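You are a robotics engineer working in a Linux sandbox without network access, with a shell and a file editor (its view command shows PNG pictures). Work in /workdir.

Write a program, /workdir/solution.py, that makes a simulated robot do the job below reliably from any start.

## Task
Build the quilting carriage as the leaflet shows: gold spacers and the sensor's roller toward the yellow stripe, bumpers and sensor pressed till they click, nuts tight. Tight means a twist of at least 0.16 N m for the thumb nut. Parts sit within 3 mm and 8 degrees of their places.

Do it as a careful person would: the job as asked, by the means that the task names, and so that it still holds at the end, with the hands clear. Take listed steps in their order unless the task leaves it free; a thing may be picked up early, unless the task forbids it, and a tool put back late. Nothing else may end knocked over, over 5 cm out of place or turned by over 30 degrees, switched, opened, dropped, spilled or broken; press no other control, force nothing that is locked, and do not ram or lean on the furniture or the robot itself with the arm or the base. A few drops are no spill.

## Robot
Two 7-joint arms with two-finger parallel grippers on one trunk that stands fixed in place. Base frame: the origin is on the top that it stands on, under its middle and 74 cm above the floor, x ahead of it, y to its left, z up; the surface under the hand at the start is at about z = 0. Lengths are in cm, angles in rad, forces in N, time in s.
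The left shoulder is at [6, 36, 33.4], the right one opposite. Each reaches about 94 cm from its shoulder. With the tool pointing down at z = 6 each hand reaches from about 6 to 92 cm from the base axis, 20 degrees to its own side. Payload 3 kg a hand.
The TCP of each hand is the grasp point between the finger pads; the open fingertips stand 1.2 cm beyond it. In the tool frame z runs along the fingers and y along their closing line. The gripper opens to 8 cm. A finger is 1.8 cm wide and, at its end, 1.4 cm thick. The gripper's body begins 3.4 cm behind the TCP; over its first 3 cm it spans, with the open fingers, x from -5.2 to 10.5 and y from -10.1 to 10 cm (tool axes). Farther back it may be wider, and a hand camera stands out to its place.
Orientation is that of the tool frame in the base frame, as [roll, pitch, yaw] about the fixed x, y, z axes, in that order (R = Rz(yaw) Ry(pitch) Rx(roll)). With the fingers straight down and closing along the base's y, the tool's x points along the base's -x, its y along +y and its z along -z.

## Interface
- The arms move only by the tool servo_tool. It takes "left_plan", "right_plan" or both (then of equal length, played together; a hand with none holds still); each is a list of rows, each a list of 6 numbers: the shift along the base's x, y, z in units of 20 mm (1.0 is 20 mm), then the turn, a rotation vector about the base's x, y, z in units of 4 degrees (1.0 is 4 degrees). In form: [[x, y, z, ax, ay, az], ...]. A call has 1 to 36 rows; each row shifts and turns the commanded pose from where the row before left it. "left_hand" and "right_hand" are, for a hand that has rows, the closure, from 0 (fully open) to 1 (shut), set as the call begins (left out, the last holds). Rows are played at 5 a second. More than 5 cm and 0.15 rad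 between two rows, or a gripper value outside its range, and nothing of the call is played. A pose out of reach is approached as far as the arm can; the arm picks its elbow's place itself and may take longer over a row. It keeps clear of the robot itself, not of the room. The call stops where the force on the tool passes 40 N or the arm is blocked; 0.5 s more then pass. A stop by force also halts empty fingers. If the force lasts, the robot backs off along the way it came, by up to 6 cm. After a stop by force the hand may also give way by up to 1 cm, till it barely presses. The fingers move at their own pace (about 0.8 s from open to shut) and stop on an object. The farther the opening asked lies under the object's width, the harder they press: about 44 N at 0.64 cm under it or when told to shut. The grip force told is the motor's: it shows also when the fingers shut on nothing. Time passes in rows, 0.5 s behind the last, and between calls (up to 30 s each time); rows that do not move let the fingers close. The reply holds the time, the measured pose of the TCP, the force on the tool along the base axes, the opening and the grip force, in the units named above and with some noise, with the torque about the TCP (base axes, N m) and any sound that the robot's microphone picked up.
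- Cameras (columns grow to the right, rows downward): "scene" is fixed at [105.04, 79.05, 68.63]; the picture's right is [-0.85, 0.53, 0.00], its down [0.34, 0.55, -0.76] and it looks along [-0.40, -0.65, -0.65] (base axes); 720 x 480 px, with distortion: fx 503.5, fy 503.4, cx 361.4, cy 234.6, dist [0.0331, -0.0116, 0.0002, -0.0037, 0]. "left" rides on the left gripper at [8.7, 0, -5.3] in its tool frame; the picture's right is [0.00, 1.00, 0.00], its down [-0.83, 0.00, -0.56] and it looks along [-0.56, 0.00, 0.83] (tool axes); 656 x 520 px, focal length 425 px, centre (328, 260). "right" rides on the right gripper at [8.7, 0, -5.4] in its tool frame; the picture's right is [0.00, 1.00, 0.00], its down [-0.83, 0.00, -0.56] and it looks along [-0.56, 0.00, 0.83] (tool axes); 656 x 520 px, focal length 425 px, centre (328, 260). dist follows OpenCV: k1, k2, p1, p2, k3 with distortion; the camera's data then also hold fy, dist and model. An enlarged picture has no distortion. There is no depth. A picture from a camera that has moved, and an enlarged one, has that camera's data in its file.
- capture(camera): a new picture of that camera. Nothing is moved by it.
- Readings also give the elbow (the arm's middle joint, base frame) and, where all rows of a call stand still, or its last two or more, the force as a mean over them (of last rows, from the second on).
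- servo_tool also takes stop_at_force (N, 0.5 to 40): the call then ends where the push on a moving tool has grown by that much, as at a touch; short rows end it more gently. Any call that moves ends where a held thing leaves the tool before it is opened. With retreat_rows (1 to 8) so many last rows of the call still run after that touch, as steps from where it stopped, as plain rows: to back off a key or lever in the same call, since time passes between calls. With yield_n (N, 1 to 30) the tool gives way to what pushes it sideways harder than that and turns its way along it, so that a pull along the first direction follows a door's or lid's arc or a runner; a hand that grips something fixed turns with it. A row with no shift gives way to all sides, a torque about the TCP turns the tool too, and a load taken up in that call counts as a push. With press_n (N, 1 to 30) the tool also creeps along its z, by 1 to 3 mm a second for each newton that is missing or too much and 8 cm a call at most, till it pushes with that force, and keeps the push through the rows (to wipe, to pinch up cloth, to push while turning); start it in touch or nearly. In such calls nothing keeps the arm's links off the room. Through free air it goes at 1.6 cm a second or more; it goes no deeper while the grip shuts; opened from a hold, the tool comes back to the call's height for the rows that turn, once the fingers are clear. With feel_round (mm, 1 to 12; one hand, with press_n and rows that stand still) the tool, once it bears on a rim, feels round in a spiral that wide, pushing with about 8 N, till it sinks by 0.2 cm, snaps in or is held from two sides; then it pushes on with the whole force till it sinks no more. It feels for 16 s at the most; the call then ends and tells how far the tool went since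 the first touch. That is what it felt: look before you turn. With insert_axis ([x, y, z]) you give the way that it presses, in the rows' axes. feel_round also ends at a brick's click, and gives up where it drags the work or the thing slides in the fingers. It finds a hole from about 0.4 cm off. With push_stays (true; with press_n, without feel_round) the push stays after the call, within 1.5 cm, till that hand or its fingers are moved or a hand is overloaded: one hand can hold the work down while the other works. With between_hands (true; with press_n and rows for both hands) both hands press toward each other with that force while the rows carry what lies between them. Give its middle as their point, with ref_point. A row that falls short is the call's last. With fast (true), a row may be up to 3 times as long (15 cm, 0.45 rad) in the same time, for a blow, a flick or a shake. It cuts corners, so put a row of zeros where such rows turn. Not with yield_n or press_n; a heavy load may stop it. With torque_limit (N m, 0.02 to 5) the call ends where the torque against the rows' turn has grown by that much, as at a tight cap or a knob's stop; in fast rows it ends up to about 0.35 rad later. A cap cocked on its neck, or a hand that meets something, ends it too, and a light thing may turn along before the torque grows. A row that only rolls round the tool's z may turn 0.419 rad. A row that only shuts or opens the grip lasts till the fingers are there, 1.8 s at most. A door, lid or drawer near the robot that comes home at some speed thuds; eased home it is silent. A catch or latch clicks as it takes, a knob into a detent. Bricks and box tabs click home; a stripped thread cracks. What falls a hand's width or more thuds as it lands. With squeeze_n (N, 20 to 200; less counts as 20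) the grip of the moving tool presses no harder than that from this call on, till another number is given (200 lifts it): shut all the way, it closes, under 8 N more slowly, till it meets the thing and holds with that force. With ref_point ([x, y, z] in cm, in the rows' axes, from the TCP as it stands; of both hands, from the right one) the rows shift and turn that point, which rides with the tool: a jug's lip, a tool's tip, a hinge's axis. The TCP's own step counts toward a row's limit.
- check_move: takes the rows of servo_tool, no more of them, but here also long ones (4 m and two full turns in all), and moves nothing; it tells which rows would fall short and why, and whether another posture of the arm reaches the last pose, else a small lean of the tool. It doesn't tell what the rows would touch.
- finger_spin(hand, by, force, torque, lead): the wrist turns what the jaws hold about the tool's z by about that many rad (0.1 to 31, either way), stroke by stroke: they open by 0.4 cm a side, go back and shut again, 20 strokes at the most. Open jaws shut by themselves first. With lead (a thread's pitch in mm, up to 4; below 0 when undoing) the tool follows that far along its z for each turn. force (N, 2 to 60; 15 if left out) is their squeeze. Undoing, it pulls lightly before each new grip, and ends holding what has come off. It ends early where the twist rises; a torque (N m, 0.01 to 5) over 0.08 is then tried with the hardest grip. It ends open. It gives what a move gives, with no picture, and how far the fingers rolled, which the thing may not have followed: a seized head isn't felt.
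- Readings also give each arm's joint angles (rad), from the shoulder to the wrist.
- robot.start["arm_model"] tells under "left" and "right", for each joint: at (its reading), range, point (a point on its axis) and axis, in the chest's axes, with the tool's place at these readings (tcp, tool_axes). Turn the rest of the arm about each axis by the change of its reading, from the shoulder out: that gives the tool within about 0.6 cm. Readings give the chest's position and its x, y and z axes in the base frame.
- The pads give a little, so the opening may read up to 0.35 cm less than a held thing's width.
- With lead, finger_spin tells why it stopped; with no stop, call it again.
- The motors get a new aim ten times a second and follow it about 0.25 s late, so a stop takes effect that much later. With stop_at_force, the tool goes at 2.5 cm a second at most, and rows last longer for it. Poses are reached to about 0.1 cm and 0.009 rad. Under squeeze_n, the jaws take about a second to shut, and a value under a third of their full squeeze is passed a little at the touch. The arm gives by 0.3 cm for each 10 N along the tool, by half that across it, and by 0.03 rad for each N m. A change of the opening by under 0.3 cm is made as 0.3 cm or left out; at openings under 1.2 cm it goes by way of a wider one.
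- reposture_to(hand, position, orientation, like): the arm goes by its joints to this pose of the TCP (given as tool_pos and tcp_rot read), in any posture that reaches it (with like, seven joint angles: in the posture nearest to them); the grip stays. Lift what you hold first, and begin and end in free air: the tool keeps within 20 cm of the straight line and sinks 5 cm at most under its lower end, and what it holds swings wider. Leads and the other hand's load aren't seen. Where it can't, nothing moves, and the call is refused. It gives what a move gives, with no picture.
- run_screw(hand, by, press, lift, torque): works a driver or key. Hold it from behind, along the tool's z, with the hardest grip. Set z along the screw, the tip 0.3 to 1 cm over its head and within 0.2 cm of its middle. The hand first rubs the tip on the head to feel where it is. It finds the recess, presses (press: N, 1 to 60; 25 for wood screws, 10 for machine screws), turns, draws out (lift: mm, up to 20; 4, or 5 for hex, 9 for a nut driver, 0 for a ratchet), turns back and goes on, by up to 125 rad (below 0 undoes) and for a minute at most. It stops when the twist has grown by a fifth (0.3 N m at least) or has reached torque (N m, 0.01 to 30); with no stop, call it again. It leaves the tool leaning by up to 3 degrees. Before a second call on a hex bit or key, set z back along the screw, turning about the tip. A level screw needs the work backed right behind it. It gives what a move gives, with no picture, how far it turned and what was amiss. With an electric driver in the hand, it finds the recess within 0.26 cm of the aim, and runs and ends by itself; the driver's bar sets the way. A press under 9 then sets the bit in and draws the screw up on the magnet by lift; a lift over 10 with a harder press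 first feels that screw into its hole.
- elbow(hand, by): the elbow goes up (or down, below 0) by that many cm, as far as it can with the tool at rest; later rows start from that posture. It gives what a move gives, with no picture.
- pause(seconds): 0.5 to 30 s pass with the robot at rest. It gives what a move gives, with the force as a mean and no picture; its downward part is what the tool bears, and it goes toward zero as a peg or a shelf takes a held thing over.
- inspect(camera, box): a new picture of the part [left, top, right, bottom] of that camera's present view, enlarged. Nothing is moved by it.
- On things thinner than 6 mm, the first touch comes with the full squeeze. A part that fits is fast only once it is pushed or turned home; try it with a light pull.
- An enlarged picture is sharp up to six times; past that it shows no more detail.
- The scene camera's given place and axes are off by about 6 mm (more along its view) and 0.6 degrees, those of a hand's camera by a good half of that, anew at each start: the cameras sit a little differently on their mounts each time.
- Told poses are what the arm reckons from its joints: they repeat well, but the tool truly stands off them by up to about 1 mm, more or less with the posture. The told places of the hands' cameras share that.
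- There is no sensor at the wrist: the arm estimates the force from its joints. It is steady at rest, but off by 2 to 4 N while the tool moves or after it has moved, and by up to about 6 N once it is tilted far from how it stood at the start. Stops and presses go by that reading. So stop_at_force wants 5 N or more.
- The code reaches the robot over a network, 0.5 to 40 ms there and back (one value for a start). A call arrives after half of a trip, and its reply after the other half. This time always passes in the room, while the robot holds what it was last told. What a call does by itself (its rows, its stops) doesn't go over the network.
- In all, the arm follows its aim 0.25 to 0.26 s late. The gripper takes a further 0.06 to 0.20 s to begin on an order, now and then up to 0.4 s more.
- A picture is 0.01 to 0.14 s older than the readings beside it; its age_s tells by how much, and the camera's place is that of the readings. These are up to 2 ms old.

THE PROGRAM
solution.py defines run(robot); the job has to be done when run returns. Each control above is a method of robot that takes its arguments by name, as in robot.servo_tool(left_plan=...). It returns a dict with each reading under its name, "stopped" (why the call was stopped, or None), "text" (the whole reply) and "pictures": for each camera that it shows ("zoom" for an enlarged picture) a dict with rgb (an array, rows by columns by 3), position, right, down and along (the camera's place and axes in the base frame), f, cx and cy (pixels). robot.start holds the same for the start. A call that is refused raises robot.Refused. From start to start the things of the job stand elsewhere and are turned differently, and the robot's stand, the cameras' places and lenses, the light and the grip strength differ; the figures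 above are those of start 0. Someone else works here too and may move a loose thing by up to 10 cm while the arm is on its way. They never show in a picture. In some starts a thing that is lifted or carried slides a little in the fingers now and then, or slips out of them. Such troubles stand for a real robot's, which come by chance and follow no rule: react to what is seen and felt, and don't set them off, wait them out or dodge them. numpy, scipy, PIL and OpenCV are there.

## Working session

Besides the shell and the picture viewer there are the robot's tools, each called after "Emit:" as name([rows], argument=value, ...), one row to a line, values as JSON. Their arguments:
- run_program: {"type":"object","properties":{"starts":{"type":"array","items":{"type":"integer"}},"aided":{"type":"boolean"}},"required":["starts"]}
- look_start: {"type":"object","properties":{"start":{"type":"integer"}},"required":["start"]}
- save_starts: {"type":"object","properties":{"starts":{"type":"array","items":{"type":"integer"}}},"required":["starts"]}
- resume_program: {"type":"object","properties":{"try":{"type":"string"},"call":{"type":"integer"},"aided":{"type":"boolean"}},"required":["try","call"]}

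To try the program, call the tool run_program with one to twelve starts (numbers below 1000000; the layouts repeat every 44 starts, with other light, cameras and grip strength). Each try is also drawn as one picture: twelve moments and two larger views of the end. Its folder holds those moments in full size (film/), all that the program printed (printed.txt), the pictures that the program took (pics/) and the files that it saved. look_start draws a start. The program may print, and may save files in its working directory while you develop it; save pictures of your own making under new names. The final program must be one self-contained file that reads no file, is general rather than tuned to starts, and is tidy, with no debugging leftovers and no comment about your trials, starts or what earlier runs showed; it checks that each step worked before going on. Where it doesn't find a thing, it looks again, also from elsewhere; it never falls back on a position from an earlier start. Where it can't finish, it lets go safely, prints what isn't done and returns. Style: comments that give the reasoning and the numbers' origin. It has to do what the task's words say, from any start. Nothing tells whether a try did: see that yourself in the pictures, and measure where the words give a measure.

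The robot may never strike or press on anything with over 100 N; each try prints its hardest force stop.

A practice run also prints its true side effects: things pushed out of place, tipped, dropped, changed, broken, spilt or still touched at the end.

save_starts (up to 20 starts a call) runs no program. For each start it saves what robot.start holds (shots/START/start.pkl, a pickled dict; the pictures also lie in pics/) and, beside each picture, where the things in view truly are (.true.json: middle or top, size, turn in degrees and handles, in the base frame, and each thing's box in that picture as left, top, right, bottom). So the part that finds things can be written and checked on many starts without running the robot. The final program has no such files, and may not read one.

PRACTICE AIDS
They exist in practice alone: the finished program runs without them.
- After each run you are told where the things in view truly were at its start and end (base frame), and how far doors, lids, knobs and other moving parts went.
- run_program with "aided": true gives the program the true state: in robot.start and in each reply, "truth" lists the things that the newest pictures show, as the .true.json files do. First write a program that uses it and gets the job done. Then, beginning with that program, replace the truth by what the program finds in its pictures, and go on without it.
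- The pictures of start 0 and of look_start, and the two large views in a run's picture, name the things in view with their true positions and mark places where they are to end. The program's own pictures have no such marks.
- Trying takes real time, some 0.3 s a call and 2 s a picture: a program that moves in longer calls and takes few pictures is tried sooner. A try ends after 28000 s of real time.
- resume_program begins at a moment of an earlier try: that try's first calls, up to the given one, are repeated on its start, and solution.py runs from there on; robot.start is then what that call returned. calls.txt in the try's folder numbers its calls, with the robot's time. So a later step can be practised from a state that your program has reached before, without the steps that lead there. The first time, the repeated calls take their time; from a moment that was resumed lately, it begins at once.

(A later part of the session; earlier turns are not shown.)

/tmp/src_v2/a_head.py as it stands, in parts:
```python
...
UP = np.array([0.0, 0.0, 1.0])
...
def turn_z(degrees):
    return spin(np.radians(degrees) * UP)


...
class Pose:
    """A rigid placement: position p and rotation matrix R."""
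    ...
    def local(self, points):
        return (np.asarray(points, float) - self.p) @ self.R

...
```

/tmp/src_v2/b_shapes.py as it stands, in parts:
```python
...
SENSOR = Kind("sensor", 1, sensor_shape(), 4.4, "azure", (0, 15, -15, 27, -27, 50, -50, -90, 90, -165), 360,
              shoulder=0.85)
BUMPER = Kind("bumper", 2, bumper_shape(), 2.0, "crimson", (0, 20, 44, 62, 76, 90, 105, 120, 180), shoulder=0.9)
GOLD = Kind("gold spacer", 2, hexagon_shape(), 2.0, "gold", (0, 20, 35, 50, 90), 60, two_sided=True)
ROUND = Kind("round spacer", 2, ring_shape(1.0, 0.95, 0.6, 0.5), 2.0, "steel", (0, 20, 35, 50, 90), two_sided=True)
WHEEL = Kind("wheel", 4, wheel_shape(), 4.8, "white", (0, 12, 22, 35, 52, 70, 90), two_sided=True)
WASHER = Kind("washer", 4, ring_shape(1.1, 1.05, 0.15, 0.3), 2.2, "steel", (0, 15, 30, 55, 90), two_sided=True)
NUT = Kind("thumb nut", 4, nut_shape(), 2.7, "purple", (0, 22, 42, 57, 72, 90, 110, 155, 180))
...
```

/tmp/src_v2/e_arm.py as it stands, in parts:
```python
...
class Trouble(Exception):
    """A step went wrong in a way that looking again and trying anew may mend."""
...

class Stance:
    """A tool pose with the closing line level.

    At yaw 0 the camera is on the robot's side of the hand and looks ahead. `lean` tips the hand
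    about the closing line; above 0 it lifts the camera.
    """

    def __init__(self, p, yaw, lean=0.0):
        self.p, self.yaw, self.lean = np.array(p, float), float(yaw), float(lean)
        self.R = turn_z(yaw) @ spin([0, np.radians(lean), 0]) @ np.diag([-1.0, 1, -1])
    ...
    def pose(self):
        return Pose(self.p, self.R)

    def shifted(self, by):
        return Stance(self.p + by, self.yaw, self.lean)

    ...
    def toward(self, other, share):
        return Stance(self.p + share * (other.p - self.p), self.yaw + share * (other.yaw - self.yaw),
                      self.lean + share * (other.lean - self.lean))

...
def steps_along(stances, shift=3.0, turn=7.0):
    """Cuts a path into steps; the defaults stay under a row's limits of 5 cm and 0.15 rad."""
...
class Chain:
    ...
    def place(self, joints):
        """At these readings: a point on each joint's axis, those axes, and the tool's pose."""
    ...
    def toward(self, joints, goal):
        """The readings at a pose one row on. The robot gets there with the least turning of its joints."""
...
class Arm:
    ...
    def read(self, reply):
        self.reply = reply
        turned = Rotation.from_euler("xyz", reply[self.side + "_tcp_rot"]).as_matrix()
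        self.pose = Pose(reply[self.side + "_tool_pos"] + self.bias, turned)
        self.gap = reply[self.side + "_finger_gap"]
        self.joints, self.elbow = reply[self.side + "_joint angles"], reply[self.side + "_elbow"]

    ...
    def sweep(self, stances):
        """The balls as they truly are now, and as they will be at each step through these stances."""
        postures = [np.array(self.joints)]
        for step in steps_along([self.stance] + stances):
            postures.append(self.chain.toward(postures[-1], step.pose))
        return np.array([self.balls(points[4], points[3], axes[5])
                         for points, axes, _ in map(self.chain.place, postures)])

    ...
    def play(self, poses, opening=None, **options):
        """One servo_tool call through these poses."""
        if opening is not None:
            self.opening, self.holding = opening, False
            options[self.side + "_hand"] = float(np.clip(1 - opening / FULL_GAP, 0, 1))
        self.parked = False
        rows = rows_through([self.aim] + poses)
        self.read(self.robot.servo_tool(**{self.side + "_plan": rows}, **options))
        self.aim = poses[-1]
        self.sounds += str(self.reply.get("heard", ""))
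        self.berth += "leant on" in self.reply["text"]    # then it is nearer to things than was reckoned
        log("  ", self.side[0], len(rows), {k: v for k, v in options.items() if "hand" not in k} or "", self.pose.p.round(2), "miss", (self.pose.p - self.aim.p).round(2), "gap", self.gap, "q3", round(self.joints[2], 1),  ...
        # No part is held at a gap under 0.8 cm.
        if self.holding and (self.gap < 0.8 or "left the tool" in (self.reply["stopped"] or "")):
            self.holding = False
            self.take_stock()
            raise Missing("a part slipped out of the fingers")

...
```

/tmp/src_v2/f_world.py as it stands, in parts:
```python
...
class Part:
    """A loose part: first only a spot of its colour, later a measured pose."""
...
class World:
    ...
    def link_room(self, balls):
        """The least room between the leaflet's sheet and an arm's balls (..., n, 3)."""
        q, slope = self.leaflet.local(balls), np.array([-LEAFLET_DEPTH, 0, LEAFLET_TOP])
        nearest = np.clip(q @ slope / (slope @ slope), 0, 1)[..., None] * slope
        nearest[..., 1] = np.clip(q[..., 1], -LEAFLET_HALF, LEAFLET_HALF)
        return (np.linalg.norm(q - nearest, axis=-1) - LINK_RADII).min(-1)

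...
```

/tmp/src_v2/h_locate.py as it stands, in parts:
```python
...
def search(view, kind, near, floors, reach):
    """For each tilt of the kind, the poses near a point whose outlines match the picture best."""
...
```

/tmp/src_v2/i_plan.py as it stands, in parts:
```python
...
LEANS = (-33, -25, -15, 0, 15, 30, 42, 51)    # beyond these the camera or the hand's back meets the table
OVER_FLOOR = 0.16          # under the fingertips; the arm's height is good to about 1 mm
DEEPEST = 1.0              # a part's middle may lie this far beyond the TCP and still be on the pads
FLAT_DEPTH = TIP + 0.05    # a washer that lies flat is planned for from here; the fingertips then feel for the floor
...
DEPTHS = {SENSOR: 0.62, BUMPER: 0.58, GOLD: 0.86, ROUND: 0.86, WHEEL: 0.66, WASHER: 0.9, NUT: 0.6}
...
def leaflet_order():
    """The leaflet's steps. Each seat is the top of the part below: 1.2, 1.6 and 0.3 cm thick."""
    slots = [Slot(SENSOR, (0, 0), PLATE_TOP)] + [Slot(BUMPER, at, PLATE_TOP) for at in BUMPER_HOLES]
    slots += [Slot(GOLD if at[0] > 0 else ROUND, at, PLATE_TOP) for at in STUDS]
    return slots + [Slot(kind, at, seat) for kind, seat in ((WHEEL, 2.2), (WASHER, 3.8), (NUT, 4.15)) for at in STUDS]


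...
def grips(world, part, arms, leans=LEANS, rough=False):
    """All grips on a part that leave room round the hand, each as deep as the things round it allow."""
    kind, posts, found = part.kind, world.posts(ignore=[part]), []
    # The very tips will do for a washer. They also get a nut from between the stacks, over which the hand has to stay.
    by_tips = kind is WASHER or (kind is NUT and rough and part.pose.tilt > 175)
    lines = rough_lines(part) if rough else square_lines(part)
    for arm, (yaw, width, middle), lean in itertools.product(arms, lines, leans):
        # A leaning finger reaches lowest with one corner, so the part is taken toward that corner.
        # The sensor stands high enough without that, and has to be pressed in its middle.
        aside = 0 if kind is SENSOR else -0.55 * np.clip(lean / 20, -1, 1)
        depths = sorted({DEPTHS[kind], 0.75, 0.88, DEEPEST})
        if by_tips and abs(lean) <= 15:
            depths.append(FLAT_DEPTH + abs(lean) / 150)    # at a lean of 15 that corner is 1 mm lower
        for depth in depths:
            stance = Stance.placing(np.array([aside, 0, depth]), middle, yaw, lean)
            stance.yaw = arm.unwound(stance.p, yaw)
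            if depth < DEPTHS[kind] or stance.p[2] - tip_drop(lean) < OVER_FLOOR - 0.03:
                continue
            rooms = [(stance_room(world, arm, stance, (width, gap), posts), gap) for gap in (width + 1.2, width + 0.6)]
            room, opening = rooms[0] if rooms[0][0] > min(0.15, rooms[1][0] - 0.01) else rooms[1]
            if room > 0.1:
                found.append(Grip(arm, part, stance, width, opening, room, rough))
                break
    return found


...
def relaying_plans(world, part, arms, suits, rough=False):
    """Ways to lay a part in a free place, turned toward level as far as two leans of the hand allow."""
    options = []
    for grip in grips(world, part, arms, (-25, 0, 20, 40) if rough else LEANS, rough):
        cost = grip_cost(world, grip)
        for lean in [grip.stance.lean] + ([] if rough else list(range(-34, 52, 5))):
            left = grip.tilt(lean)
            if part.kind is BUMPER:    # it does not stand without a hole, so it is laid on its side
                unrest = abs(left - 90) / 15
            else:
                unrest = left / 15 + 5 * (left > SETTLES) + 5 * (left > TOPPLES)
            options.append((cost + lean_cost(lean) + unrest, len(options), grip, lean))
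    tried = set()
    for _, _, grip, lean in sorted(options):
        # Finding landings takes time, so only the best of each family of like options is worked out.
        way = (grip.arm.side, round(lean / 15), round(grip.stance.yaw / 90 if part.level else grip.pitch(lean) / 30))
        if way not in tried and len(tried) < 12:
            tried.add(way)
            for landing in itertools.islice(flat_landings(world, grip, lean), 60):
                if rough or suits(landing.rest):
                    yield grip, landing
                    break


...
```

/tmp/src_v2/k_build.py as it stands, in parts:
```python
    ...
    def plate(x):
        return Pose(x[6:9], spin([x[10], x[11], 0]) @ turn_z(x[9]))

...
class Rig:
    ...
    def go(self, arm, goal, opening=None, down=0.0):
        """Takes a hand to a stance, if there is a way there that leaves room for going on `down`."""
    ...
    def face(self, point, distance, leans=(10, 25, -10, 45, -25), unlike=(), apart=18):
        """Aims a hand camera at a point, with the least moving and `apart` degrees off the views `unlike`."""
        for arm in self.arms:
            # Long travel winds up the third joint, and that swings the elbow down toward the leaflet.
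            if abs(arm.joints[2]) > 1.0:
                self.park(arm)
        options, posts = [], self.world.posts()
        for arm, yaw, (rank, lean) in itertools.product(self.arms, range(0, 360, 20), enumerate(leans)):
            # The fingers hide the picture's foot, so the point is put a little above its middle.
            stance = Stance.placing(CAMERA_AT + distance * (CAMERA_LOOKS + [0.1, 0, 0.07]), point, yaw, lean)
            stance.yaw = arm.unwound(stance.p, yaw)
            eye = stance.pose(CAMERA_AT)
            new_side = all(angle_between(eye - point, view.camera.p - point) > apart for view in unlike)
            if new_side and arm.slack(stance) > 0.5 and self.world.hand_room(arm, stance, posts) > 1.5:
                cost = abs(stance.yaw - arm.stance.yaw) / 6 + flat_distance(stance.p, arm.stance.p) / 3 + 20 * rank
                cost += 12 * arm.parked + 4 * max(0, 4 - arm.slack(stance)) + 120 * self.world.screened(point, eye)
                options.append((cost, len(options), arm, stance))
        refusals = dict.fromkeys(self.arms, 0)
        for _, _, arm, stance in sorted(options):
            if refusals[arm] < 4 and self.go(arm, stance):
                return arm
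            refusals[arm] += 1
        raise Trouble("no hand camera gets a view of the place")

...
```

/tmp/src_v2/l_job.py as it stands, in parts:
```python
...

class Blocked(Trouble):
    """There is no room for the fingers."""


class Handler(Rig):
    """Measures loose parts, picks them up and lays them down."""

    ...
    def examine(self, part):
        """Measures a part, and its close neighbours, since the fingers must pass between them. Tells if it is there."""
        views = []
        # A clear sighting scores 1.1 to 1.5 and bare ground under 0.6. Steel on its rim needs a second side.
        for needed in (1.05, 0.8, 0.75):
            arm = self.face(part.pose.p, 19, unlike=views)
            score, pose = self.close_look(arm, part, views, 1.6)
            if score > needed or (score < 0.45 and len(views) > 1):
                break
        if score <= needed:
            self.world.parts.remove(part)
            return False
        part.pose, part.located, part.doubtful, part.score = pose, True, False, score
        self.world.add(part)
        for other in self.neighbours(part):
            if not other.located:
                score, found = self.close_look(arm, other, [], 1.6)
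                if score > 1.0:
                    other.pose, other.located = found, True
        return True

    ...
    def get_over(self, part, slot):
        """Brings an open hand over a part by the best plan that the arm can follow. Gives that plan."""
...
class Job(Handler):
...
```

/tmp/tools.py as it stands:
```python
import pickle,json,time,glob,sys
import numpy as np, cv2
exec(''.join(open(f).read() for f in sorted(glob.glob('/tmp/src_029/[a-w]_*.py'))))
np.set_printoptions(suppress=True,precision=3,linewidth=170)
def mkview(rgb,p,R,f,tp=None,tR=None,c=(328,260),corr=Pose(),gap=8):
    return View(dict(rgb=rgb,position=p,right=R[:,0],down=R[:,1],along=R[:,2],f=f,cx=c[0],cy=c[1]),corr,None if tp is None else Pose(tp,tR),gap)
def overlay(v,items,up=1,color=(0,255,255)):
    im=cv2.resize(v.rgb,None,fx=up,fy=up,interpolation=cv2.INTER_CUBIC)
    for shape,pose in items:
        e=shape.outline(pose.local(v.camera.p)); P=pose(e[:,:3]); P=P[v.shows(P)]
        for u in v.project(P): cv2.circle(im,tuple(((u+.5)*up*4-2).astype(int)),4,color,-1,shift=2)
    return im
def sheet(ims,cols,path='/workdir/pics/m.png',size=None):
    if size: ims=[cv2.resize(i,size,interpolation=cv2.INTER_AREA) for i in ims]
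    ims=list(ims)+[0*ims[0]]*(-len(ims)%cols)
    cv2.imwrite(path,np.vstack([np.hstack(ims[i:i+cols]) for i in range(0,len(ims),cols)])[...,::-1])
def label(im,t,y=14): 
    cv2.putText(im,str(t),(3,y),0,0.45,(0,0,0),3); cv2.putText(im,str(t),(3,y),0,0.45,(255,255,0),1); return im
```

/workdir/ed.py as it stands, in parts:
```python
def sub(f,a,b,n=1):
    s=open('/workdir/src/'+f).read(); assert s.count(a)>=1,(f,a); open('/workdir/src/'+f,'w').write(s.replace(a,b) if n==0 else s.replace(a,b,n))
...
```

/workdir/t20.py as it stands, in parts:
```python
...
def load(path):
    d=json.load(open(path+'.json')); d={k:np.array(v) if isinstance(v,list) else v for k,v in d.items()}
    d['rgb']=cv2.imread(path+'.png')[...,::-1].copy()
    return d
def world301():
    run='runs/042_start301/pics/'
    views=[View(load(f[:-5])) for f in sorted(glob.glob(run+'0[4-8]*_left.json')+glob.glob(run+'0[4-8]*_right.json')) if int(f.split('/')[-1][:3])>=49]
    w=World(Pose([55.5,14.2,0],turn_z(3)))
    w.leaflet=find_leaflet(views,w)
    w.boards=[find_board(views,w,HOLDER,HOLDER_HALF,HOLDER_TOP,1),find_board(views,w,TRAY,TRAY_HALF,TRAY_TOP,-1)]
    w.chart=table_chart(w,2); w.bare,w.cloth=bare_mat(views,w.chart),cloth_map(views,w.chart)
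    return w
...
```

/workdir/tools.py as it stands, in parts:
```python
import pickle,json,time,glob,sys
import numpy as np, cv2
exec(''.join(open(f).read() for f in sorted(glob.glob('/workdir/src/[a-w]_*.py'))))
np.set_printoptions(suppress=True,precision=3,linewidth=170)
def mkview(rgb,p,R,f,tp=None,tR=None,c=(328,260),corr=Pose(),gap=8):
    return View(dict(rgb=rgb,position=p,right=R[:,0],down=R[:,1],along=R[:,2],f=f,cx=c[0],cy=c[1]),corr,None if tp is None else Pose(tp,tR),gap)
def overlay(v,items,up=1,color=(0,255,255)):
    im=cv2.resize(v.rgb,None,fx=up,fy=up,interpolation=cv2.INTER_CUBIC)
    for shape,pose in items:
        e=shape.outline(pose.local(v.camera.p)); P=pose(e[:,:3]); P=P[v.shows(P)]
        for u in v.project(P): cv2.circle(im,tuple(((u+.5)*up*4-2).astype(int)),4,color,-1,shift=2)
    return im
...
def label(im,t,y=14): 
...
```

```bash
cd /workdir && nproc && grep -n "Kind(" src/b_shapes.py; sed -n 135,200p src/l_job.py; python - <<'E'
import json,glob,re,numpy as np
for st in range(44):
    things={}
    for f in glob.glob(f'/workdir/shots/{st}/pics/*.true.json'):
        for t in json.load(open(f))['things']: things[(t['name'],tuple(t['centre']))]=t
    pl=[t for t in things.values() if t['name']=='carriage plate']
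    if not pl: continue
    p=np.array(pl[0]['centre'][:2]); a=np.radians((pl[0]['yaw'])%180-90); R=np.array([[np.cos(a),-np.sin(a)],[np.sin(a),np.cos(a)]])
    lf=None
    for g in sorted(glob.glob('/workdir/runs/*/log.txt')):
        n=int(re.search(r'start(\d+)',g).group(1))
        if n%44==st:
            for l in open(g):
                m=re.match(r'leaflet (\S+) \[\s*(\S+)\s+(\S+)\s+\S+\s*\] (\S+)',l)
                if m and float(m[1])>1.2: lf=(np.array([float(m[2]),float(m[3])]),float(m[4])); break
    out=[]
    for t in things.values():
        q=(np.array(t['centre'][:2])-p)@R
        if q[0]<-8.5 and abs(q[1])<30: out.append((t['name'],q.round(1).tolist(),t['tilt']))
    print(st,None if lf is None else (((lf[0]-p)@R).round(1).tolist(),round(lf[1]-np.degrees(a))),out)
E
```

```text
2
240:SENSOR = Kind("sensor", 1, sensor_shape(), 4.4, "azure", (0, 15, -15, 27, -27, 50, -50, -90, 90, -165), 360,
242:BUMPER = Kind("bumper", 2, bumper_shape(), 2.0, "crimson", (0, 20, 44, 62, 76, 90, 105, 120, 180), shoulder=0.9)
243:GOLD = Kind("gold spacer", 2, hexagon_shape(), 2.0, "gold", (0, 20, 35, 50, 90), 60, two_sided=True)
244:ROUND = Kind("round spacer", 2, ring_shape(1.0, 0.95, 0.6, 0.5), 2.0, "steel", (0, 20, 35, 50, 90), two_sided=True)
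245:WHEEL = Kind("wheel", 4, wheel_shape(), 4.8, "white", (0, 12, 22, 35, 52, 70, 90), two_sided=True)
246:WASHER = Kind("washer", 4, ring_shape(1.1, 1.05, 0.15, 0.3), 2.2, "steel", (0, 15, 30, 55, 90), two_sided=True)
247:NUT = Kind("thumb nut", 4, nut_shape(), 2.7, "purple", (0, 22, 42, 57, 72, 90, 110, 155, 180))
        log("sight", round(support, 2), found.p - pose.p)
        show(view, [(self.grip.part.kind.shape, arm.pose @ self.grip.held), (mark, found)], "sight")
        if support < 0.4:
            raise Missing("a stud or hole is not where it was")
        return found.p

    def let_go(self, rest):
        """Opens the fingers just clear of the part and lifts them off."""
        grip, self.grip = self.grip, None
        grip.part.pose = rest
        grip.arm.lift_off(grip.width + 0.9)

    def stand_in_hole(self, landing):
        """Feels a bumper's stem into a hole of the holder board."""
        grip, arm = self.grip, self.grip.arm
        seen = self.sight(holes_shape(0.475), Pose(landing.hole))
        if grip.tilt(landing.stance.lean) > 25:
            raise Trouble("a bumper has turned in the fingers")
        # The camera looks almost level here and cannot tell the range. So the board's known place
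        # gives the first guess along the line of sight, and the stem tries nearer and farther.
        ray = unit(seen - arm.pose(CAMERA_AT))
        hole = seen + ray * ((landing.hole - seen) @ ray)
        for farther in (0, 0.25, -0.25, 0.5, -0.5):
            point = hole + farther * unit(ray * [1, 1, 0])
            goal = Stance.placing(grip.held(STEM_TIP), point, landing.stance.yaw, landing.stance.lean)
            arm.approach(goal, (1.0, 0.55, 0.25))
            if not arm.feel(goal.shifted(-0.5 * UP), step=0.15) or arm.pose.p[2] < goal.p[2] - 0.25:
                log("stem", farther, hole - landing.hole)
                return
            arm.move([arm.stance.shifted(0.6 * UP)])
        raise Trouble("a bumper's stem missed the holder's hole")

    def set_down(self, landing, surely_free=False):
        arm, goal = self.grip.arm, landing.stance
        if not self.go(arm, goal.shifted(3 * UP), down=3):
            self.world.bumps.append([*landing.rest.p[:2], 2.0, 0.0])
            raise Trouble("there is no way to the place for setting a part down")
        if landing.hole is not None:
            self.stand_in_hole(landing)
        # A part that has slid in the fingers mostly touches under 0.5 cm early; more may be something in the way.
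        elif arm.feel(goal, step=0.25) and arm.pose.p[2] > goal.p[2] + 0.8 and not surely_free:
            self.world.bumps.append([*landing.rest.p[:2], 4.0, 3.0])
            raise Missing("the place for setting a part down is taken")
        self.let_go(landing.rest)

    def put_away(self):
        """Lays down what is held, as level as the hand can: in a free place, or else where it came from."""
        grip = self.grip
        lean = 0 if grip.part.kind is BUMPER or grip.rough else min(range(-30, 41, 10), key=grip.tilt)
        for landing in itertools.islice(flat_landings(self.world, grip, lean), 1):
            try:
                return self.set_down(landing)
            except Trouble:
                if not grip.arm.holding:
                    raise
                grip.arm.move([grip.arm.stance.shifted(3 * UP)])
        self.set_down(Landing(grip.stance, grip.origin), surely_free=True)

    def make_room(self, part):
        """Takes a neighbour out of the way of a part that the fingers cannot get at."""
        for other in self.neighbours(part):
            if not self.examine(other):
                return
            try:
                return self.set_down(self.take(other, None))
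            except Blocked:
0 ([-22.2, -2.5], -6) [('hexagonal spacer', [-13.8, 0.7], 0), ('steel washer', [-8.6, 20.5], 0), ('thumb nut', [-13.4, 23.3], 0)]
1 ([-19.0, 0.1], 2) [('steel washer', [-8.8, 18.9], 0)]
2 ([-16.7, -1.8], 5) [('steel washer', [-8.9, 20.5], 0)]
3 ([-23.5, -1.8], -2) [('round spacer', [-14.3, 8.6], 0), ('grooved wheel', [-12.4, -27.7], 0), ('steel washer', [-8.7, 19.7], 0), ('thumb nut', [-13.0, 16.6], 25)]
4 ([-20.4, -0.1], 9) [('hexagonal spacer', [-13.7, -5.0], 0), ('steel washer', [-10.2, 21.1], 0)]
5 ([-20.2, -0.8], -3) [('hexagonal spacer', [-13.8, -8.3], 0), ('grooved wheel', [-8.9, -24.0], 0), ('round spacer', [-14.7, -28.1], 0), ('round spacer', [-14.1, 0.9], 0), ('steel washer', [-9.5, 18.3], 0)]
6 ([-18.6, 0.2], -1) [('hexagonal spacer', [-15.0, -1.9], 0)]
7 ([-20.1, 1.9], 3) [('hexagonal spacer', [-13.8, -9.0], 0), ('grooved wheel', [-23.7, -24.5], 0), ('round spacer', [-14.2, 2.9], 0), ('round spacer', [-16.0, -4.0], 0), ('thumb nut', [-13.9, 19.8], 0)]
8 ([-21.2, 1.4], 12) [('round spacer', [-14.2, -8.2], 0), ('steel washer', [-11.7, 20.7], 0)]
9 ([-20.9, 0.8], 9) [('round spacer', [-24.6, -28.2], 0), ('grooved wheel', [-14.7, -29.6], 14), ('steel washer', [-9.5, 22.6], 0)]
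10 ([-22.8, -3.7], -4) [('hexagonal spacer', [-11.5, -19.6], 35), ('steel washer', [-10.1, 18.2], 0)]
11 ([-21.7, -1.6], 2) [('hexagonal spacer', [-13.8, 6.8], 0), ('round spacer', [-23.9, -26.2], 0), ('grooved wheel', [-10.0, -22.7], 0)]
12 ([-17.6, 1.7], -1) [('steel washer', [-10.5, 21.0], 0)]
13 ([-21.0, 3.1], -8) [('grooved wheel', [-16.4, -11.6], 0), ('grooved wheel', [-25.3, -26.2], 0)]
14 ([-18.5, 1.4], -1) []
15 ([-19.2, -1.5], -1) [('hexagonal spacer', [-16.8, -26.0], 0), ('hexagonal spacer', [-13.0, 0.5], 0), ('round spacer', [-14.1, 8.4], 0)]
16 ([-19.7, 5.9], -2) [('hexagonal spacer', [-18.2, -28.4], 0), ('grooved wheel', [-15.0, -12.6], 0)]
17 ([-22.2, 4.3], -7) [('hexagonal spacer', [-13.8, -9.8], 0), ('hexagonal spacer', [-13.3, -0.5], 0), ('grooved wheel', [-20.4, -29.7], 0), ('round spacer', [-15.5, -4.9], 0)]
18 ([-19.9, -0.6], 3) [('grooved wheel', [-10.1, -22.4], 0)]
19 ([-20.6, -1.9], -11) [('grooved wheel', [-11.6, -18.4], 0), ('steel washer', [-10.1, 18.1], 0)]
20 ([-21.5, 0.5], 6) [('hexagonal spacer', [-14.0, -11.1], 0), ('round spacer', [-14.5, 7.5], 0)]
21 ([-18.4, 1.3], -8) [('hexagonal spacer', [-10.4, -23.6], 37)]
22 ([-23.9, -2.2], 1) [('hexagonal spacer', [-11.6, -27.1], 0), ('steel washer', [-10.2, 17.7], 0)]
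23 ([-22.0, -1.6], 4) [('hexagonal spacer', [-12.1, -28.8], 48), ('round spacer', [-12.7, 10.0], 0), ('steel washer', [-10.9, 21.2], 0)]
24 ([-22.8, -0.3], 5) [('round spacer', [-14.7, -10.6], 0), ('steel washer', [-12.2, 20.8], 0)]
25 ([-20.8, -1.7], -3) [('hexagonal spacer', [-23.1, -28.3], 0)]
26 ([-21.4, -2.4], -1) [('hexagonal spacer', [-13.2, -7.3], 0), ('grooved wheel', [-15.0, -25.3], 11), ('steel washer', [-9.9, 19.7], 0)]
27 ([-19.9, -0.7], 2) [('round spacer', [-12.3, -5.6], 0), ('steel washer', [-10.1, 21.5], 0)]
28 ([-18.6, -0.6], 2) [('round spacer', [-12.6, 1.6], 0), ('grooved wheel', [-12.8, -10.1], 0)]
29 ([-19.6, -2.7], -6) [('round spacer', [-11.7, -13.3], 0), ('round spacer', [-11.6, -17.4], 34)]
30 ([-22.8, -0.5], -3) [('grooved wheel', [-15.4, -21.2], 12), ('grooved wheel', [-15.1, -6.5], 0), ('steel washer', [-9.9, 19.1], 0)]
31 ([-19.9, 3.0], -1) [('grooved wheel', [-16.6, -25.8], 0)]
32 ([-20.7, -2.1], -6) [('hexagonal spacer', [-14.8, -12.8], 0)]
33 ([-23.2, -5.0], -4) [('hexagonal spacer', [-16.8, -4.5], 0), ('steel washer', [-10.9, 17.6], 0), ('thumb nut', [-16.1, 26.0], 0)]
34 ([-20.6, -4.3], -9) [('steel washer', [-9.4, 19.1], 0), ('thumb nut', [-9.9, 25.5], 0)]
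35 ([-21.6, 0.5], 3) [('hexagonal spacer', [-11.0, -20.5], 0)]
36 ([-20.5, -4.9], -10) [('hexagonal spacer', [-10.5, -21.4], 0), ('round spacer', [-14.1, -1.8], 0)]
37 ([-16.4, 1.5], 1) [('round spacer', [-15.2, -28.5], 0), ('round spacer', [-12.2, -9.8], 0)]
38 ([-17.5, 1.1], -2) [('round spacer', [-13.3, -5.8], 0), ('thumb nut', [-12.9, 27.8], 0)]
39 ([-20.2, -1.9], -2) [('grooved wheel', [-10.1, -26.9], 0), ('round spacer', [-14.7, 3.3], 0), ('thumb nut', [-12.5, 10.5], 0)]
40 ([-17.9, 1.1], -2) []
41 ([-18.6, 0.0], -7) [('hexagonal spacer', [-10.2, -23.1], 0), ('thumb nut', [-12.7, 28.2], 43)]
42 ([-22.3, -2.7], 8) [('round spacer', [-13.8, -3.1], 0), ('grooved wheel', [-10.8, -26.8], 12), ('steel washer', [-12.3, 17.4], 0)]
43 ([-20.2, 0.4], -12) [('hexagonal spacer', [-17.3, -13.8], 0), ('round spacer', [-8.7, -21.6], 0)]
```

```bash
cd /workdir && cat > t21.py <<'E'
from tools import *
import tools,re
class FakeRobot:
    class Refused(Exception): pass
    def __init__(s,st): s.start=pickle.load(open(f'shots/{st}/start.pkl','rb'))
NAMES={'hexagonal spacer':GOLD,'round spacer':ROUND,'grooved wheel':WHEEL,'thumb nut':NUT,'steel washer':WASHER,'stitch sensor':SENSOR}
UPTO={GOLD:4,ROUND:6,WHEEL:10,NUT:18}
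def layout(st):
    things={}
    for f in glob.glob(f'/workdir/shots/{st}/pics/*.true.json'):
        for t in json.load(open(f))['things']: things[(t['name'],tuple(t['centre']))]=t
    pl=[t for t in things.values() if t['name']=='carriage plate'][0]
    w=World(Pose([*pl['centre'][:2],0],turn_z(pl['yaw']%180-90)))
    lfs=[]
    for g in sorted(glob.glob('/workdir/runs/*/log.txt')):
        if int(re.search(r'start(\d+)',g).group(1))%44==st:
            for l in open(g):
                m=re.match(r'leaflet (\S+) \[\s*(\S+)\s+(\S+)\s+\S+\s*\] (\S+)',l)
                if m and float(m[1])>1.2: lfs.append(Pose([float(m[2]),float(m[3]),0],turn_z(float(m[4])))); break
    w.leaflet=lfs[-1]
    parts=[]
    for t in things.values():
        k=NAMES.get(t['name']); 
        if k in UPTO and t['tilt']<3:
            q=w.plate.pose.local(np.array(t['centre'])); 
            if q[0]<-8.5 and abs(q[1])<27: parts.append(Part(k,Pose(t['centre'],turn_z(t['yaw'])),located=True))
    return w,parts,[Arm(FakeRobot(st),s) for s in ('left','right')]
if __name__=='__main__':
  for st in eval(sys.argv[1]):
    w,parts,arms=layout(st); lf=w.leaflet
    for part in parts:
        w.parts=parts; w.fitted=[Part(s.kind,s.pose(w),located=True) for s in leaflet_order()[:UPTO[part.kind]]]
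        gap=lf.local(part.pose.p)
        if gap[0]>9 or abs(gap[1])>24: continue
        out=[]
        for d in (0,0.5):
            w.leaflet=lf@Pose([d,0,0]); t=time.time()
            n=len(grips(w,part,arms)); r=len(grips(w,part,arms,(-25,0,20,40),True)) if n<4 else '-'
            out.append((n,r))
        print(st,part.kind.name,w.plate.pose.local(part.pose.p)[:2].round(1),'gap',gap[0].round(1),out,flush=True)
E
(python t21.py 'range(0,44,2)' > /tmp/a.txt 2>&1 & python t21.py 'range(1,44,2)' > /tmp/b.txt 2>&1; wait); sort -n /tmp/a.txt /tmp/b.txt
```

```text
0 gold spacer [-13.8   0.7] gap 8.0 [(8, '-'), (4, '-')]
3 round spacer [-14.3   8.6] gap 8.7 [(41, '-'), (39, '-')]
4 gold spacer [-13.7  -5. ] gap 5.9 [(2, 28), (2, 24)]
5 gold spacer [-13.8  -8.3] gap 6.8 [(2, 36), (2, 28)]
5 round spacer [-14.1   0.9] gap 6.0 [(6, '-'), (6, '-')]
6 gold spacer [-15.   -1.9] gap 3.6 [(2, 18), (2, 8)]
7 gold spacer [-13.8  -9. ] gap 5.7 [(2, 30), (2, 28)]
7 round spacer [-14.2   2.9] gap 5.9 [(14, '-'), (12, '-')]
7 round spacer [-16.  -4.] gap 3.8 [(10, '-'), (10, '-')]
7 thumb nut [-13.9  19.8] gap 7.1 [(46, '-'), (40, '-')]
8 round spacer [-14.2  -8.2] gap 4.8 [(2, 30), (0, 22)]
11 gold spacer [-13.8   6.8] gap 8.2 [(6, '-'), (4, '-')]
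13 wheel [-16.4 -11.6] gap 6.6 [(30, '-'), (26, '-')]
15 gold spacer [-13.    0.5] gap 6.1 [(2, 6), (2, 4)]
15 round spacer [-14.1   8.4] gap 4.9 [(4, '-'), (0, 24)]
16 wheel [-15.  -12.6] gap 5.2 [(25, '-'), (20, '-')]
17 round spacer [-15.5  -4.9] gap 7.8 [(46, '-'), (30, '-')]
18 wheel [-10.1 -22.4] gap 8.7 [(185, '-'), (176, '-')]
20 gold spacer [-14.  -11.1] gap 6.3 [(2, 46), (2, 44)]
20 round spacer [-14.5   7.5] gap 7.7 [(26, '-'), (14, '-')]
24 round spacer [-14.7 -10.6] gap 7.2 [(26, '-'), (22, '-')]
26 gold spacer [-13.2  -7.3] gap 8.3 [(6, '-'), (6, '-')]
27 round spacer [-12.3  -5.6] gap 7.4 [(0, 26), (0, 4)]
28 round spacer [-12.6   1.6] gap 6.0 [(4, '-'), (4, '-')]
28 wheel [-12.8 -10.1] gap 5.4 [(8, '-'), (2, 16)]
29 round spacer [-11.7 -13.3] gap 9.0 [(42, '-'), (32, '-')]
30 wheel [-15.1  -6.5] gap 7.9 [(46, '-'), (27, '-')]
32 gold spacer [-14.8 -12.8] gap 7.0 [(4, '-'), (4, '-')]
33 gold spacer [-16.8  -4.5] gap 6.4 [(6, '-'), (5, '-')]
36 round spacer [-14.1  -1.8] gap 5.8 [(12, '-'), (10, '-')]
37 round spacer [-12.2  -9.8] gap 3.8 [(0, 0), (0, 0)]
38 round spacer [-13.3  -5.8] gap 4.5 [(2, 14), (0, 8)]
39 round spacer [-14.7   3.3] gap 5.3 [(18, '-'), (16, '-')]
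39 thumb nut [-12.5  10.5] gap 7.2 [(4, '-'), (3, 12)]
42 round spacer [-13.8  -3.1] gap 8.3 [(33, '-'), (18, '-')]
43 gold spacer [-17.3 -13.8] gap 5.7 [(10, '-'), (8, '-')]
```

```bash
cd /workdir && cat > e50.py <<'E'
from ed import *
sub('i_plan.py','''    # The very tips will do for a washer. They also get a nut from between the stacks, over which the hand has to stay.
    by_tips = kind is WASHER or (kind is NUT and rough and part.pose.tilt > 175)
''','''    # The very tips will do for a washer. They also get a part that lies on a face out from between the studs
    # and the leaflet, where the hand has to stay high.
    by_tips = rough and kind not in (SENSOR, BUMPER, WASHER) and abs(part.pose.tilt - 90) > 85
''')
sub('i_plan.py','''        if by_tips and abs(lean) <= 15:
            depths.append(FLAT_DEPTH + abs(lean) / 150)    # at a lean of 15 that corner is 1 mm lower
''','''        if by_tips or (kind is WASHER and abs(lean) <= 15):
            depths.append(FLAT_DEPTH + min(abs(lean), 15) / 150)    # at a lean of 15 that corner is 1 mm lower
''')
E
PYTHONPATH=. python e50.py && cat > t22.py <<'E'
from t21 import *
w,parts,arms=layout(37)
kind={'R':ROUND,'W':WHEEL,'N':NUT}[sys.argv[1]]; upto=int(sys.argv[2]); leans=eval(sys.argv[3])
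w.fitted=[Part(s.kind,s.pose(w),located=True) for s in leaflet_order()[:upto]]
for lx in (-16,):
  w.leaflet=w.plate.pose@Pose([lx,1,0])
  for x in (-10.2,-11,-12,-13,-14):
    row=[]
    for y in (-12,-10,-7.5,-5,0,7.5):
        part=Part(kind,w.plate.pose@Pose([x,y,kind.below]),located=True); w.parts=[part]; t=time.time()
        G=grips(w,part,arms,leans,True); row.append(len(G))
    print(lx,x,row,round(time.time()-t,1),flush=True)
E
(python t22.py R 6 '(-25,0,20,40)' > /tmp/a.txt 2>&1 & python t22.py R 6 '(-32,-25,-16,-10,-5,0,10,15,20,26,33,40)' > /tmp/b.txt 2>&1; wait); cat /tmp/a.txt /tmp/b.txt
```

```text
-16 -10.2 [0, 0, 0, 0, 0, 0] 1.2
-16 -11 [2, 0, 0, 0, 2, 0] 1.5
-16 -12 [0, 0, 0, 0, 0, 0] 1.9
-16 -13 [0, 0, 0, 0, 0, 0] 1.3
-16 -14 [0, 0, 0, 0, 2, 0] 1.2
-16 -10.2 [26, 18, 14, 23, 2, 19] 3.4
-16 -11 [32, 26, 30, 38, 13, 35] 4.1
-16 -12 [20, 20, 22, 22, 24, 24] 5.0
-16 -13 [12, 10, 8, 8, 23, 11] 3.3
-16 -14 [2, 0, 0, 3, 11, 3] 2.6
```

```bash
cd /workdir && cat > t22.py <<'E'
from t21 import *
from collections import Counter
w,parts,arms=layout(37)
kind={'R':ROUND,'W':WHEEL,'N':NUT}[sys.argv[1]]; upto=int(sys.argv[2]); leans=eval(sys.argv[3]); lx=float(sys.argv[4]); xs=eval(sys.argv[5])
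w.fitted=[Part(s.kind,s.pose(w),located=True) for s in leaflet_order()[:upto]]
w.leaflet=w.plate.pose@Pose([lx,1,0])
print(sys.argv)
for x in xs:
    row=[]
    for y in (-11,-7.5,-4,0):
        part=Part(kind,w.plate.pose@Pose([x,y,kind.below]),located=True); w.parts=[part]; t=time.time()
        G=grips(w,part,arms,leans,True); row.append(sorted({(int(g.stance.lean)) for g in G}))
    print(lx,x,row,round(time.time()-t,1),flush=True)
E
L='range(-35,50,4)'
( (python t22.py R 6 $L -16 '(-10.2,-12,-13,-14)'; python t22.py W 10 $L -16.5 '(-11.2,-12.5,-13.7)') > /tmp/a.txt 2>&1 & (python t22.py N 18 $L -16.5 '(-10.2,-12,-13,-14.5)';python t22.py N 18 $L -19 '(-10.2,-12,-14,-16.5)') > /tmp/b.txt 2>&1; wait); cat /tmp/a.txt /tmp/b.txt
```

```text
['t22.py', 'R', '6', 'range(-35,50,4)', '-16', '(-10.2,-12,-13,-14)']
-16.0 -10.2 [[-11, -7], [-15, -11, -7], [-15, -11, -7, 9], [-7]] 4.9
-16.0 -12 [[-11, -7], [-15, -11, -7], [-15, -11, -7], [-19, -15, -11, -7, 25]] 7.5
-16.0 -13 [[-19, -11, 25], [-11], [-15, -11], [-19, -15, -11]] 5.6
-16.0 -14 [[-11, 25, 29], [-11], [25, 29], [-23, -19, -15, -11]] 4.4
['t22.py', 'W', '10', 'range(-35,50,4)', '-16.5', '(-11.2,-12.5,-13.7)']
-16.5 -11.2 [[-19, -15, -11, -7, -3, 9], [-19, -15, -11, -7, -3, 9], [-19, -15, -11, -7, -3, 9], [-23, -19, -15, -11, -7, 29]] 10.3
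-16.5 -12.5 [[-23, -19, -15, -11, -7, 21, 25], [-19, -15, -11, -7, 21], [-19, -15, -11, -7, 17, 21], [-23, -19, -15, -11, -7]] 11.0
-16.5 -13.7 [[-23, -19, -11, 21, 25, 29, 33], [-11, 21, 25, 29], [-15, -11, 21, 25], [-23, -19, -15, -11, 21]] 8.7
['t22.py', 'N', '18', 'range(-35,50,4)', '-16.5', '(-10.2,-12,-13,-14.5)']
-16.5 -10.2 [[-19, -15, -11, -7, -3, 1, 5, 9, 13], [-15, -11, -7, -3, 1, 5, 9, 13], [-3], [-3]] 13.8
-16.5 -12 [[-35, -23, -19, -15, -11, -7, 9, 13, 21], [-19, -15, -11, -7, 9, 13], [-19, -15, -11, -7, 13, 21], [-19, -15, -11, -7]] 19.6
-16.5 -13 [[-23, -19, -15, -11, -7, 21], [-15, -11, -7, 21], [-19, -15, -11, -7, 21, 25], [-23, -19, -15, -11, -7]] 16.5
-16.5 -14.5 [[-23, -11, 21, 25], [-15, -11, 21, 25], [-19, -15, -11, 25], [-19, -15, -11]] 9.7
['t22.py', 'N', '18', 'range(-35,50,4)', '-19', '(-10.2,-12,-14,-16.5)']
-19.0 -10.2 [[-19, -15, -11, -7, -3, 1, 5, 9, 13], [-15, -11, -7, -3, 1, 5, 9, 13], [-3, 1, 5], [-7, -3, 1, 5, 9]] 13.9
-19.0 -12 [[-35, -31, -27, -23, -19, -15, -11, -7, -3, 1, 5, 9, 13, 17, 21, 25, 29, 33, 37], [-19, -15, -11, -7, -3, 1, 5, 9, 13], [-19, -15, -11, -7, -3, 1, 5, 9, 13, 17, 21, 25, 29, 33], [-19, -15, -11, -7, -3, 1, 5, 9, 13, 17, 21, 25, 29]] 18.9
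-19.0 -14 [[-23, -19, -15, -11, -7, 9, 13, 17, 21, 25], [-23, -15, -11, -7, 9, 13, 17, 21, 25], [-19, -15, -11, -7, 9, 13, 17, 21, 25], [-23, -19, -15, -11, -7, 9, 13, 17, 21, 25, 29, 33]] 18.7
-19.0 -16.5 [[-19, -11, 21, 25, 29, 33, 37, 41], [-11, 21, 25, 29, 33, 37, 41], [-15, -11, 21, 25, 29, 33, 37, 41], [-15, -11, 21, 25, 29, 33, 37]] 11.0
```

```bash
cd /workdir && cat > e51.py <<'E'
from ed import *
sub('i_plan.py','''OVER_FLOOR = 0.16 ''','''# Between the leaflet and a stud only a narrow range of leans may clear both, so rough grips try them closely.
ROUGH_LEANS = (-25, -18, -11, -5, 0, 10, 20, 26, 40)
OVER_FLOOR = 0.16 ''')
sub('i_plan.py','(-25, 0, 20, 40) if rough else LEANS','ROUGH_LEANS if rough else LEANS')
sub('l_job.py','''class Blocked(Trouble):
    """There is no room for the fingers."""


''','')
sub('e_arm.py','''class Stance:
    """A tool pose''','''class Blocked(Trouble):
    """There is no room for the hand."""


class Stance:
    """A tool pose''')
sub('k_build.py','raise Trouble("no hand camera gets a view of the place")','raise Blocked("no hand camera gets a view of the place")')
sub('l_job.py','''        views = []
        # A clear sighting scores 1.1 to 1.5 and bare ground under 0.6. Steel on its rim needs a second side.
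        for needed in (1.05, 0.8, 0.75):
            arm = self.face(part.pose.p, 19, unlike=views)
''','''        views, score = [], 0.0
        # A clear sighting scores 1.1 to 1.5 and bare ground under 0.6. Steel on its rim needs a second side.
        for needed in (1.05, 0.8, 0.75):
            try:
                arm = self.face(part.pose.p, 19, unlike=views)
            except Blocked:    # close to the leaflet, what has been seen may have to do
                if views or part.doubtful:
                    break
                self.failures.append(part.pose.p)
                raise
''')
E
PYTHONPATH=. python e51.py && cat > t23.py <<'E'
from t20 import *
import tools
tools.log=lambda *a: print(*a) if a[0] in ('plan',) else None
class FA(Arm):
    def can_follow(s,st): return True
    def move(s,stances,opening=None,shift=3,turn=7):
        j=np.array(s.joints)
        for step in steps_along([s.stance]+stances): j=s.chain.toward(j,step.pose)
        s.joints=j; s.stance=stances[-1]; s.pose=s.aim=s.stance.pose; s.parked=False
        s.elbow=s.chain.place(j)[0][3]
        if opening: s.gap=s.opening=opening
    def lift_elbow(s): print('lift',s.sag)
    def reposture(s,st): print('repo'); return True
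w=world301()
order=leaflet_order(); w.fitted=[Part(s.kind,s.pose(w),located=True) for s in order[:6]]
for lf,xy in ((w.leaflet,(43.8,3.8)),(w.leaflet@Pose([0.5,0,0]),(43.8,3.8)),(w.leaflet@Pose([0.9,0,0]),(43.8,3.8)),(w.leaflet,(43.2,6)),(w.leaflet,(42.5,20)),(w.leaflet,(43,23))):
    w.leaflet=lf
    job=Job(FakeRobot(37)); job.arms=[FA(job.robot,s) for s in ('left','right')]; job.world=w
    part=Part(ROUND,Pose([*xy,0.6]),located=True); w.parts=[part]; t=time.time()
    arm=job.face(part.pose.p,19); print('face',arm.side,arm.stance.p,arm.stance.yaw,arm.stance.lean)
    try:
        g,l=job.get_over(part,order[6]); print('OK',g.held.p,g.arm.joints)
        a=g.arm; a.move([g.stance]); print('links',w.link_room(a.sweep([])).round(2)); a.move([g.stance.shifted(3.7*UP)]); job.grip=g
        print('landing',l and job.go(a,l.stance.shifted(3*UP),down=3),time.time()-t)
    except Blocked as e: print(e,time.time()-t)
E
python t23.py
```

```text
face right [45.762  3.8   12.178] 0.0 10.0
plan right [44.125  3.8    2.055] 180 -11.0 3.2 0.45 ROUGH (array([ 52.833, -11.393,   2.905]), 180, -11.0, 0, None) 7
OK [-0.041  0.     1.49 ] [ 0.019  0.675  0.753  2.082 -0.48   0.751 -2.067]
links [3.75]
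landing True 5.870858192443848
face right [45.762  3.8   12.178] 0.0 10.0
plan right [44.125  3.8    2.055] 180 -11.0 3.2 0.45 ROUGH (array([ 54.833, -11.393,   2.905]), 180, -11.0, 0, None) 12
OK [-0.041  0.     1.49 ] [-0.024  0.703  0.798  2.078 -0.534  0.768 -2.032]
links [3.41]
landing True 5.137389898300171
face right [45.762  3.8   12.178] 0.0 10.0
plan right [44.125  3.8    2.055] 180 -11.0 3.2 0.45 ROUGH (array([ 54.833, -11.393,   2.905]), 180, -11.0, 0, None) 17
OK [-0.041  0.     1.49 ] [-0.024  0.703  0.798  2.078 -0.534  0.768 -2.032]
links [3.06]
landing True 4.433806896209717
face right [45.162  6.    12.178] 0.0 10.0
plan right [43.525  6.     2.055] 180 -11.0 3.2 0.24 ROUGH (array([ 52.833, -11.393,   2.905]), 180, -11.0, 0, None) 22
OK [-0.041  0.     1.49 ] [ 0.018  0.734  0.802  2.034 -0.547  0.787 -1.994]
links [3.56]
landing True 5.276579856872559
repo
face left [44.462 20.    12.178] -1.4210854715202004e-14 10.0
plan left [41.779 20.     2.151] 0 20.0 3.2 0.15 ROUGH (array([ 53.787, -11.393,   3.001]), 0, 20.0, 0, None) 28
OK [-1.208  0.     1.211] [0.049 0.255 0.316 2.522 0.07  0.705 0.308]
links [6.33]
landing True 5.6685144901275635
repo
face left [44.962 23.    12.178] 7.105427357601002e-15 10.0
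plan left [43.29  23.078  1.608] -165 -5.0 3.2 0.35 ROUGH (array([ 54.809, -11.393,   2.458]), -180, -5.0, 0, None) 34
OK [-0.211 -0.     1.031] [-0.193  0.223  0.463  2.68  -0.165  0.342 -2.457]
links [1.17]
landing True 5.914388656616211
```

```bash
cd /workdir && cat > e52.py <<'E'
from ed import *
sub('i_plan.py','''        depths = sorted({DEPTHS[kind], 0.75, 0.88, DEEPEST})
''','''        depths = sorted({DEPTHS[kind], 0.75, 0.88, DEEPEST}) + ([1.12, 1.25] if by_tips else [])
''')
sub('e_arm.py','''        self.berth += "leant on" in self.reply["text"]    # then it is nearer to things than was reckoned
''','''        if "leant on" in self.reply["text"]:    # then it is nearer to things than was reckoned
            self.berth += 1
            print(f"the {self.side} arm brushed something and keeps farther off from now on")
''')
E
PYTHONPATH=. python e52.py && python t23.py && python final.py && md5sum solution.py && diff /tmp/final_v2.py solution.py
```

```text
face right [45.762  3.8   12.178] 0.0 10.0
plan right [44.067  3.8    1.757] 180 -11.0 3.2 0.19 ROUGH (array([ 52.775, -11.393,   2.607]), 180, -11.0, 0, None) 11
OK [-0.041  0.     1.187] [-0.019  0.708  0.793  2.078 -0.538  0.763 -2.029]
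links [3.65]
landing True 9.650223016738892
face right [45.762  3.8   12.178] 0.0 10.0
plan right [44.067  3.8    1.757] 180 -11.0 3.2 0.19 ROUGH (array([ 54.775, -11.393,   2.607]), 180, -11.0, 0, None) 19
OK [-0.041  0.     1.187] [-0.019  0.708  0.793  2.078 -0.538  0.763 -2.029]
links [3.22]
landing True 8.69439435005188
face right [45.762  3.8   12.178] 0.0 10.0
plan right [44.067  3.8    1.757] 180 -11.0 3.2 0.19 ROUGH (array([ 54.775, -11.393,   2.607]), 180, -11.0, 0, None) 27
OK [-0.041  0.     1.187] [-0.019  0.708  0.793  2.078 -0.538  0.763 -2.029]
links [2.87]
landing True 7.518812894821167
face right [45.162  6.    12.178] 0.0 10.0
plan right [43.817  6.     1.757] 180 -11.0 3.2 0.19 ROUGH (array([ 53.125, -11.393,   2.607]), 180, -11.0, 0, None) 36
OK [-0.385  0.     1.254] [ 0.023  0.744  0.795  2.024 -0.552  0.787 -1.996]
links [3.65]
landing True 9.10545563697815
repo
face left [44.462 20.    12.178] -1.4210854715202004e-14 10.0
plan left [43.096 20.16   1.757] -165 -11.0 3.2 0.19 ROUGH (array([ 55.043, -11.084,   2.607]), -150, -11.0, 0, None) 46
OK [-0.385  0.     1.254] [-0.229  0.266  0.559  2.602 -0.075  0.475 -2.486]
links [3.44]
landing True 9.766892194747925
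repo
face left [44.962 23.    12.178] 7.105427357601002e-15 10.0
plan left [43.29  23.078  1.608] -165 -5.0 3.2 0.35 ROUGH (array([ 54.809, -11.393,   2.458]), -180, -5.0, 0, None) 56
OK [-0.211 -0.     1.031] [-0.193  0.223  0.463  2.68  -0.165  0.342 -2.457]
links [1.17]
landing True 9.638372898101807
unused def run
undefined set() 2415 lines
7a4c40d286c7de3808e40abd1da18225  solution.py
602a603,606
> class Blocked(Trouble):
>     """There is no room for the hand."""
> 
> 
799c803,805
<         self.berth += "leant on" in self.reply["text"]    # then it is nearer to things than was reckoned
---
>         if "leant on" in self.reply["text"]:    # then it is nearer to things than was reckoned
>             self.berth += 1
>             print(f"the {self.side} arm brushed something and keeps farther off from now on")
1406a1413,1414
> # Between the leaflet and a stud only a narrow range of leans may clear both, so rough grips try them closely.
> ROUGH_LEANS = (-25, -18, -11, -5, 0, 10, 20, 26, 40)
1515,1516c1523,1525
<     # The very tips will do for a washer. They also get a nut from between the stacks, over which the hand has to stay.
<     by_tips = kind is WASHER or (kind is NUT and rough and part.pose.tilt > 175)
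---
>     # The very tips will do for a washer. They also get a part that lies on a face out from between the studs
>     # and the leaflet, where the hand has to stay high.
>     by_tips = rough and kind not in (SENSOR, BUMPER, WASHER) and abs(part.pose.tilt - 90) > 85
1522,1524c1531,1533
<         depths = sorted({DEPTHS[kind], 0.75, 0.88, DEEPEST})
<         if by_tips and abs(lean) <= 15:
<             depths.append(FLAT_DEPTH + abs(lean) / 150)    # at a lean of 15 that corner is 1 mm lower
---
>         depths = sorted({DEPTHS[kind], 0.75, 0.88, DEEPEST}) + ([1.12, 1.25] if by_tips else [])
>         if by_tips or (kind is WASHER and abs(lean) <= 15):
>             depths.append(FLAT_DEPTH + min(abs(lean), 15) / 150)    # at a lean of 15 that corner is 1 mm lower
1683c1692
<     for grip in grips(world, part, arms, (-25, 0, 20, 40) if rough else LEANS, rough):
---
>     for grip in grips(world, part, arms, ROUGH_LEANS if rough else LEANS, rough):
1818c1827
<         raise Trouble("no hand camera gets a view of the place")
---
>         raise Blocked("no hand camera gets a view of the place")
1926,1929d1934
< class Blocked(Trouble):
<     """There is no room for the fingers."""
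< 
< 
1942c1947
<         views = []
---
>         views, score = [], 0.0
1945c1950,1956
<             arm = self.face(part.pose.p, 19, unlike=views)
---
>             try:
>                 arm = self.face(part.pose.p, 19, unlike=views)
>             except Blocked:    # close to the leaflet, what has been seen may have to do
>                 if views or part.doubtful:
>                     break
>                 self.failures.append(part.pose.p)
>                 raise
```

```bash
cd /workdir && PYTHONPATH=. python - <<'E'
from ed import *
sub('e_arm.py','arm brushed something and keeps farther off from now on','arm leant on something; it now keeps farther from the leaflet')
E
python final.py && awk 'length>120' solution.py | wc -l && python -c "import ast;ast.parse(open('solution.py').read())" && cp solution.py /tmp/final_v3.py && rm -rf /tmp/src_v3 && cp -r src /tmp/src_v3 && md5sum solution.py
```

```text
unused def run
undefined set() 2415 lines
0
18792f26c514af45c8f964e082ed7819  solution.py
```

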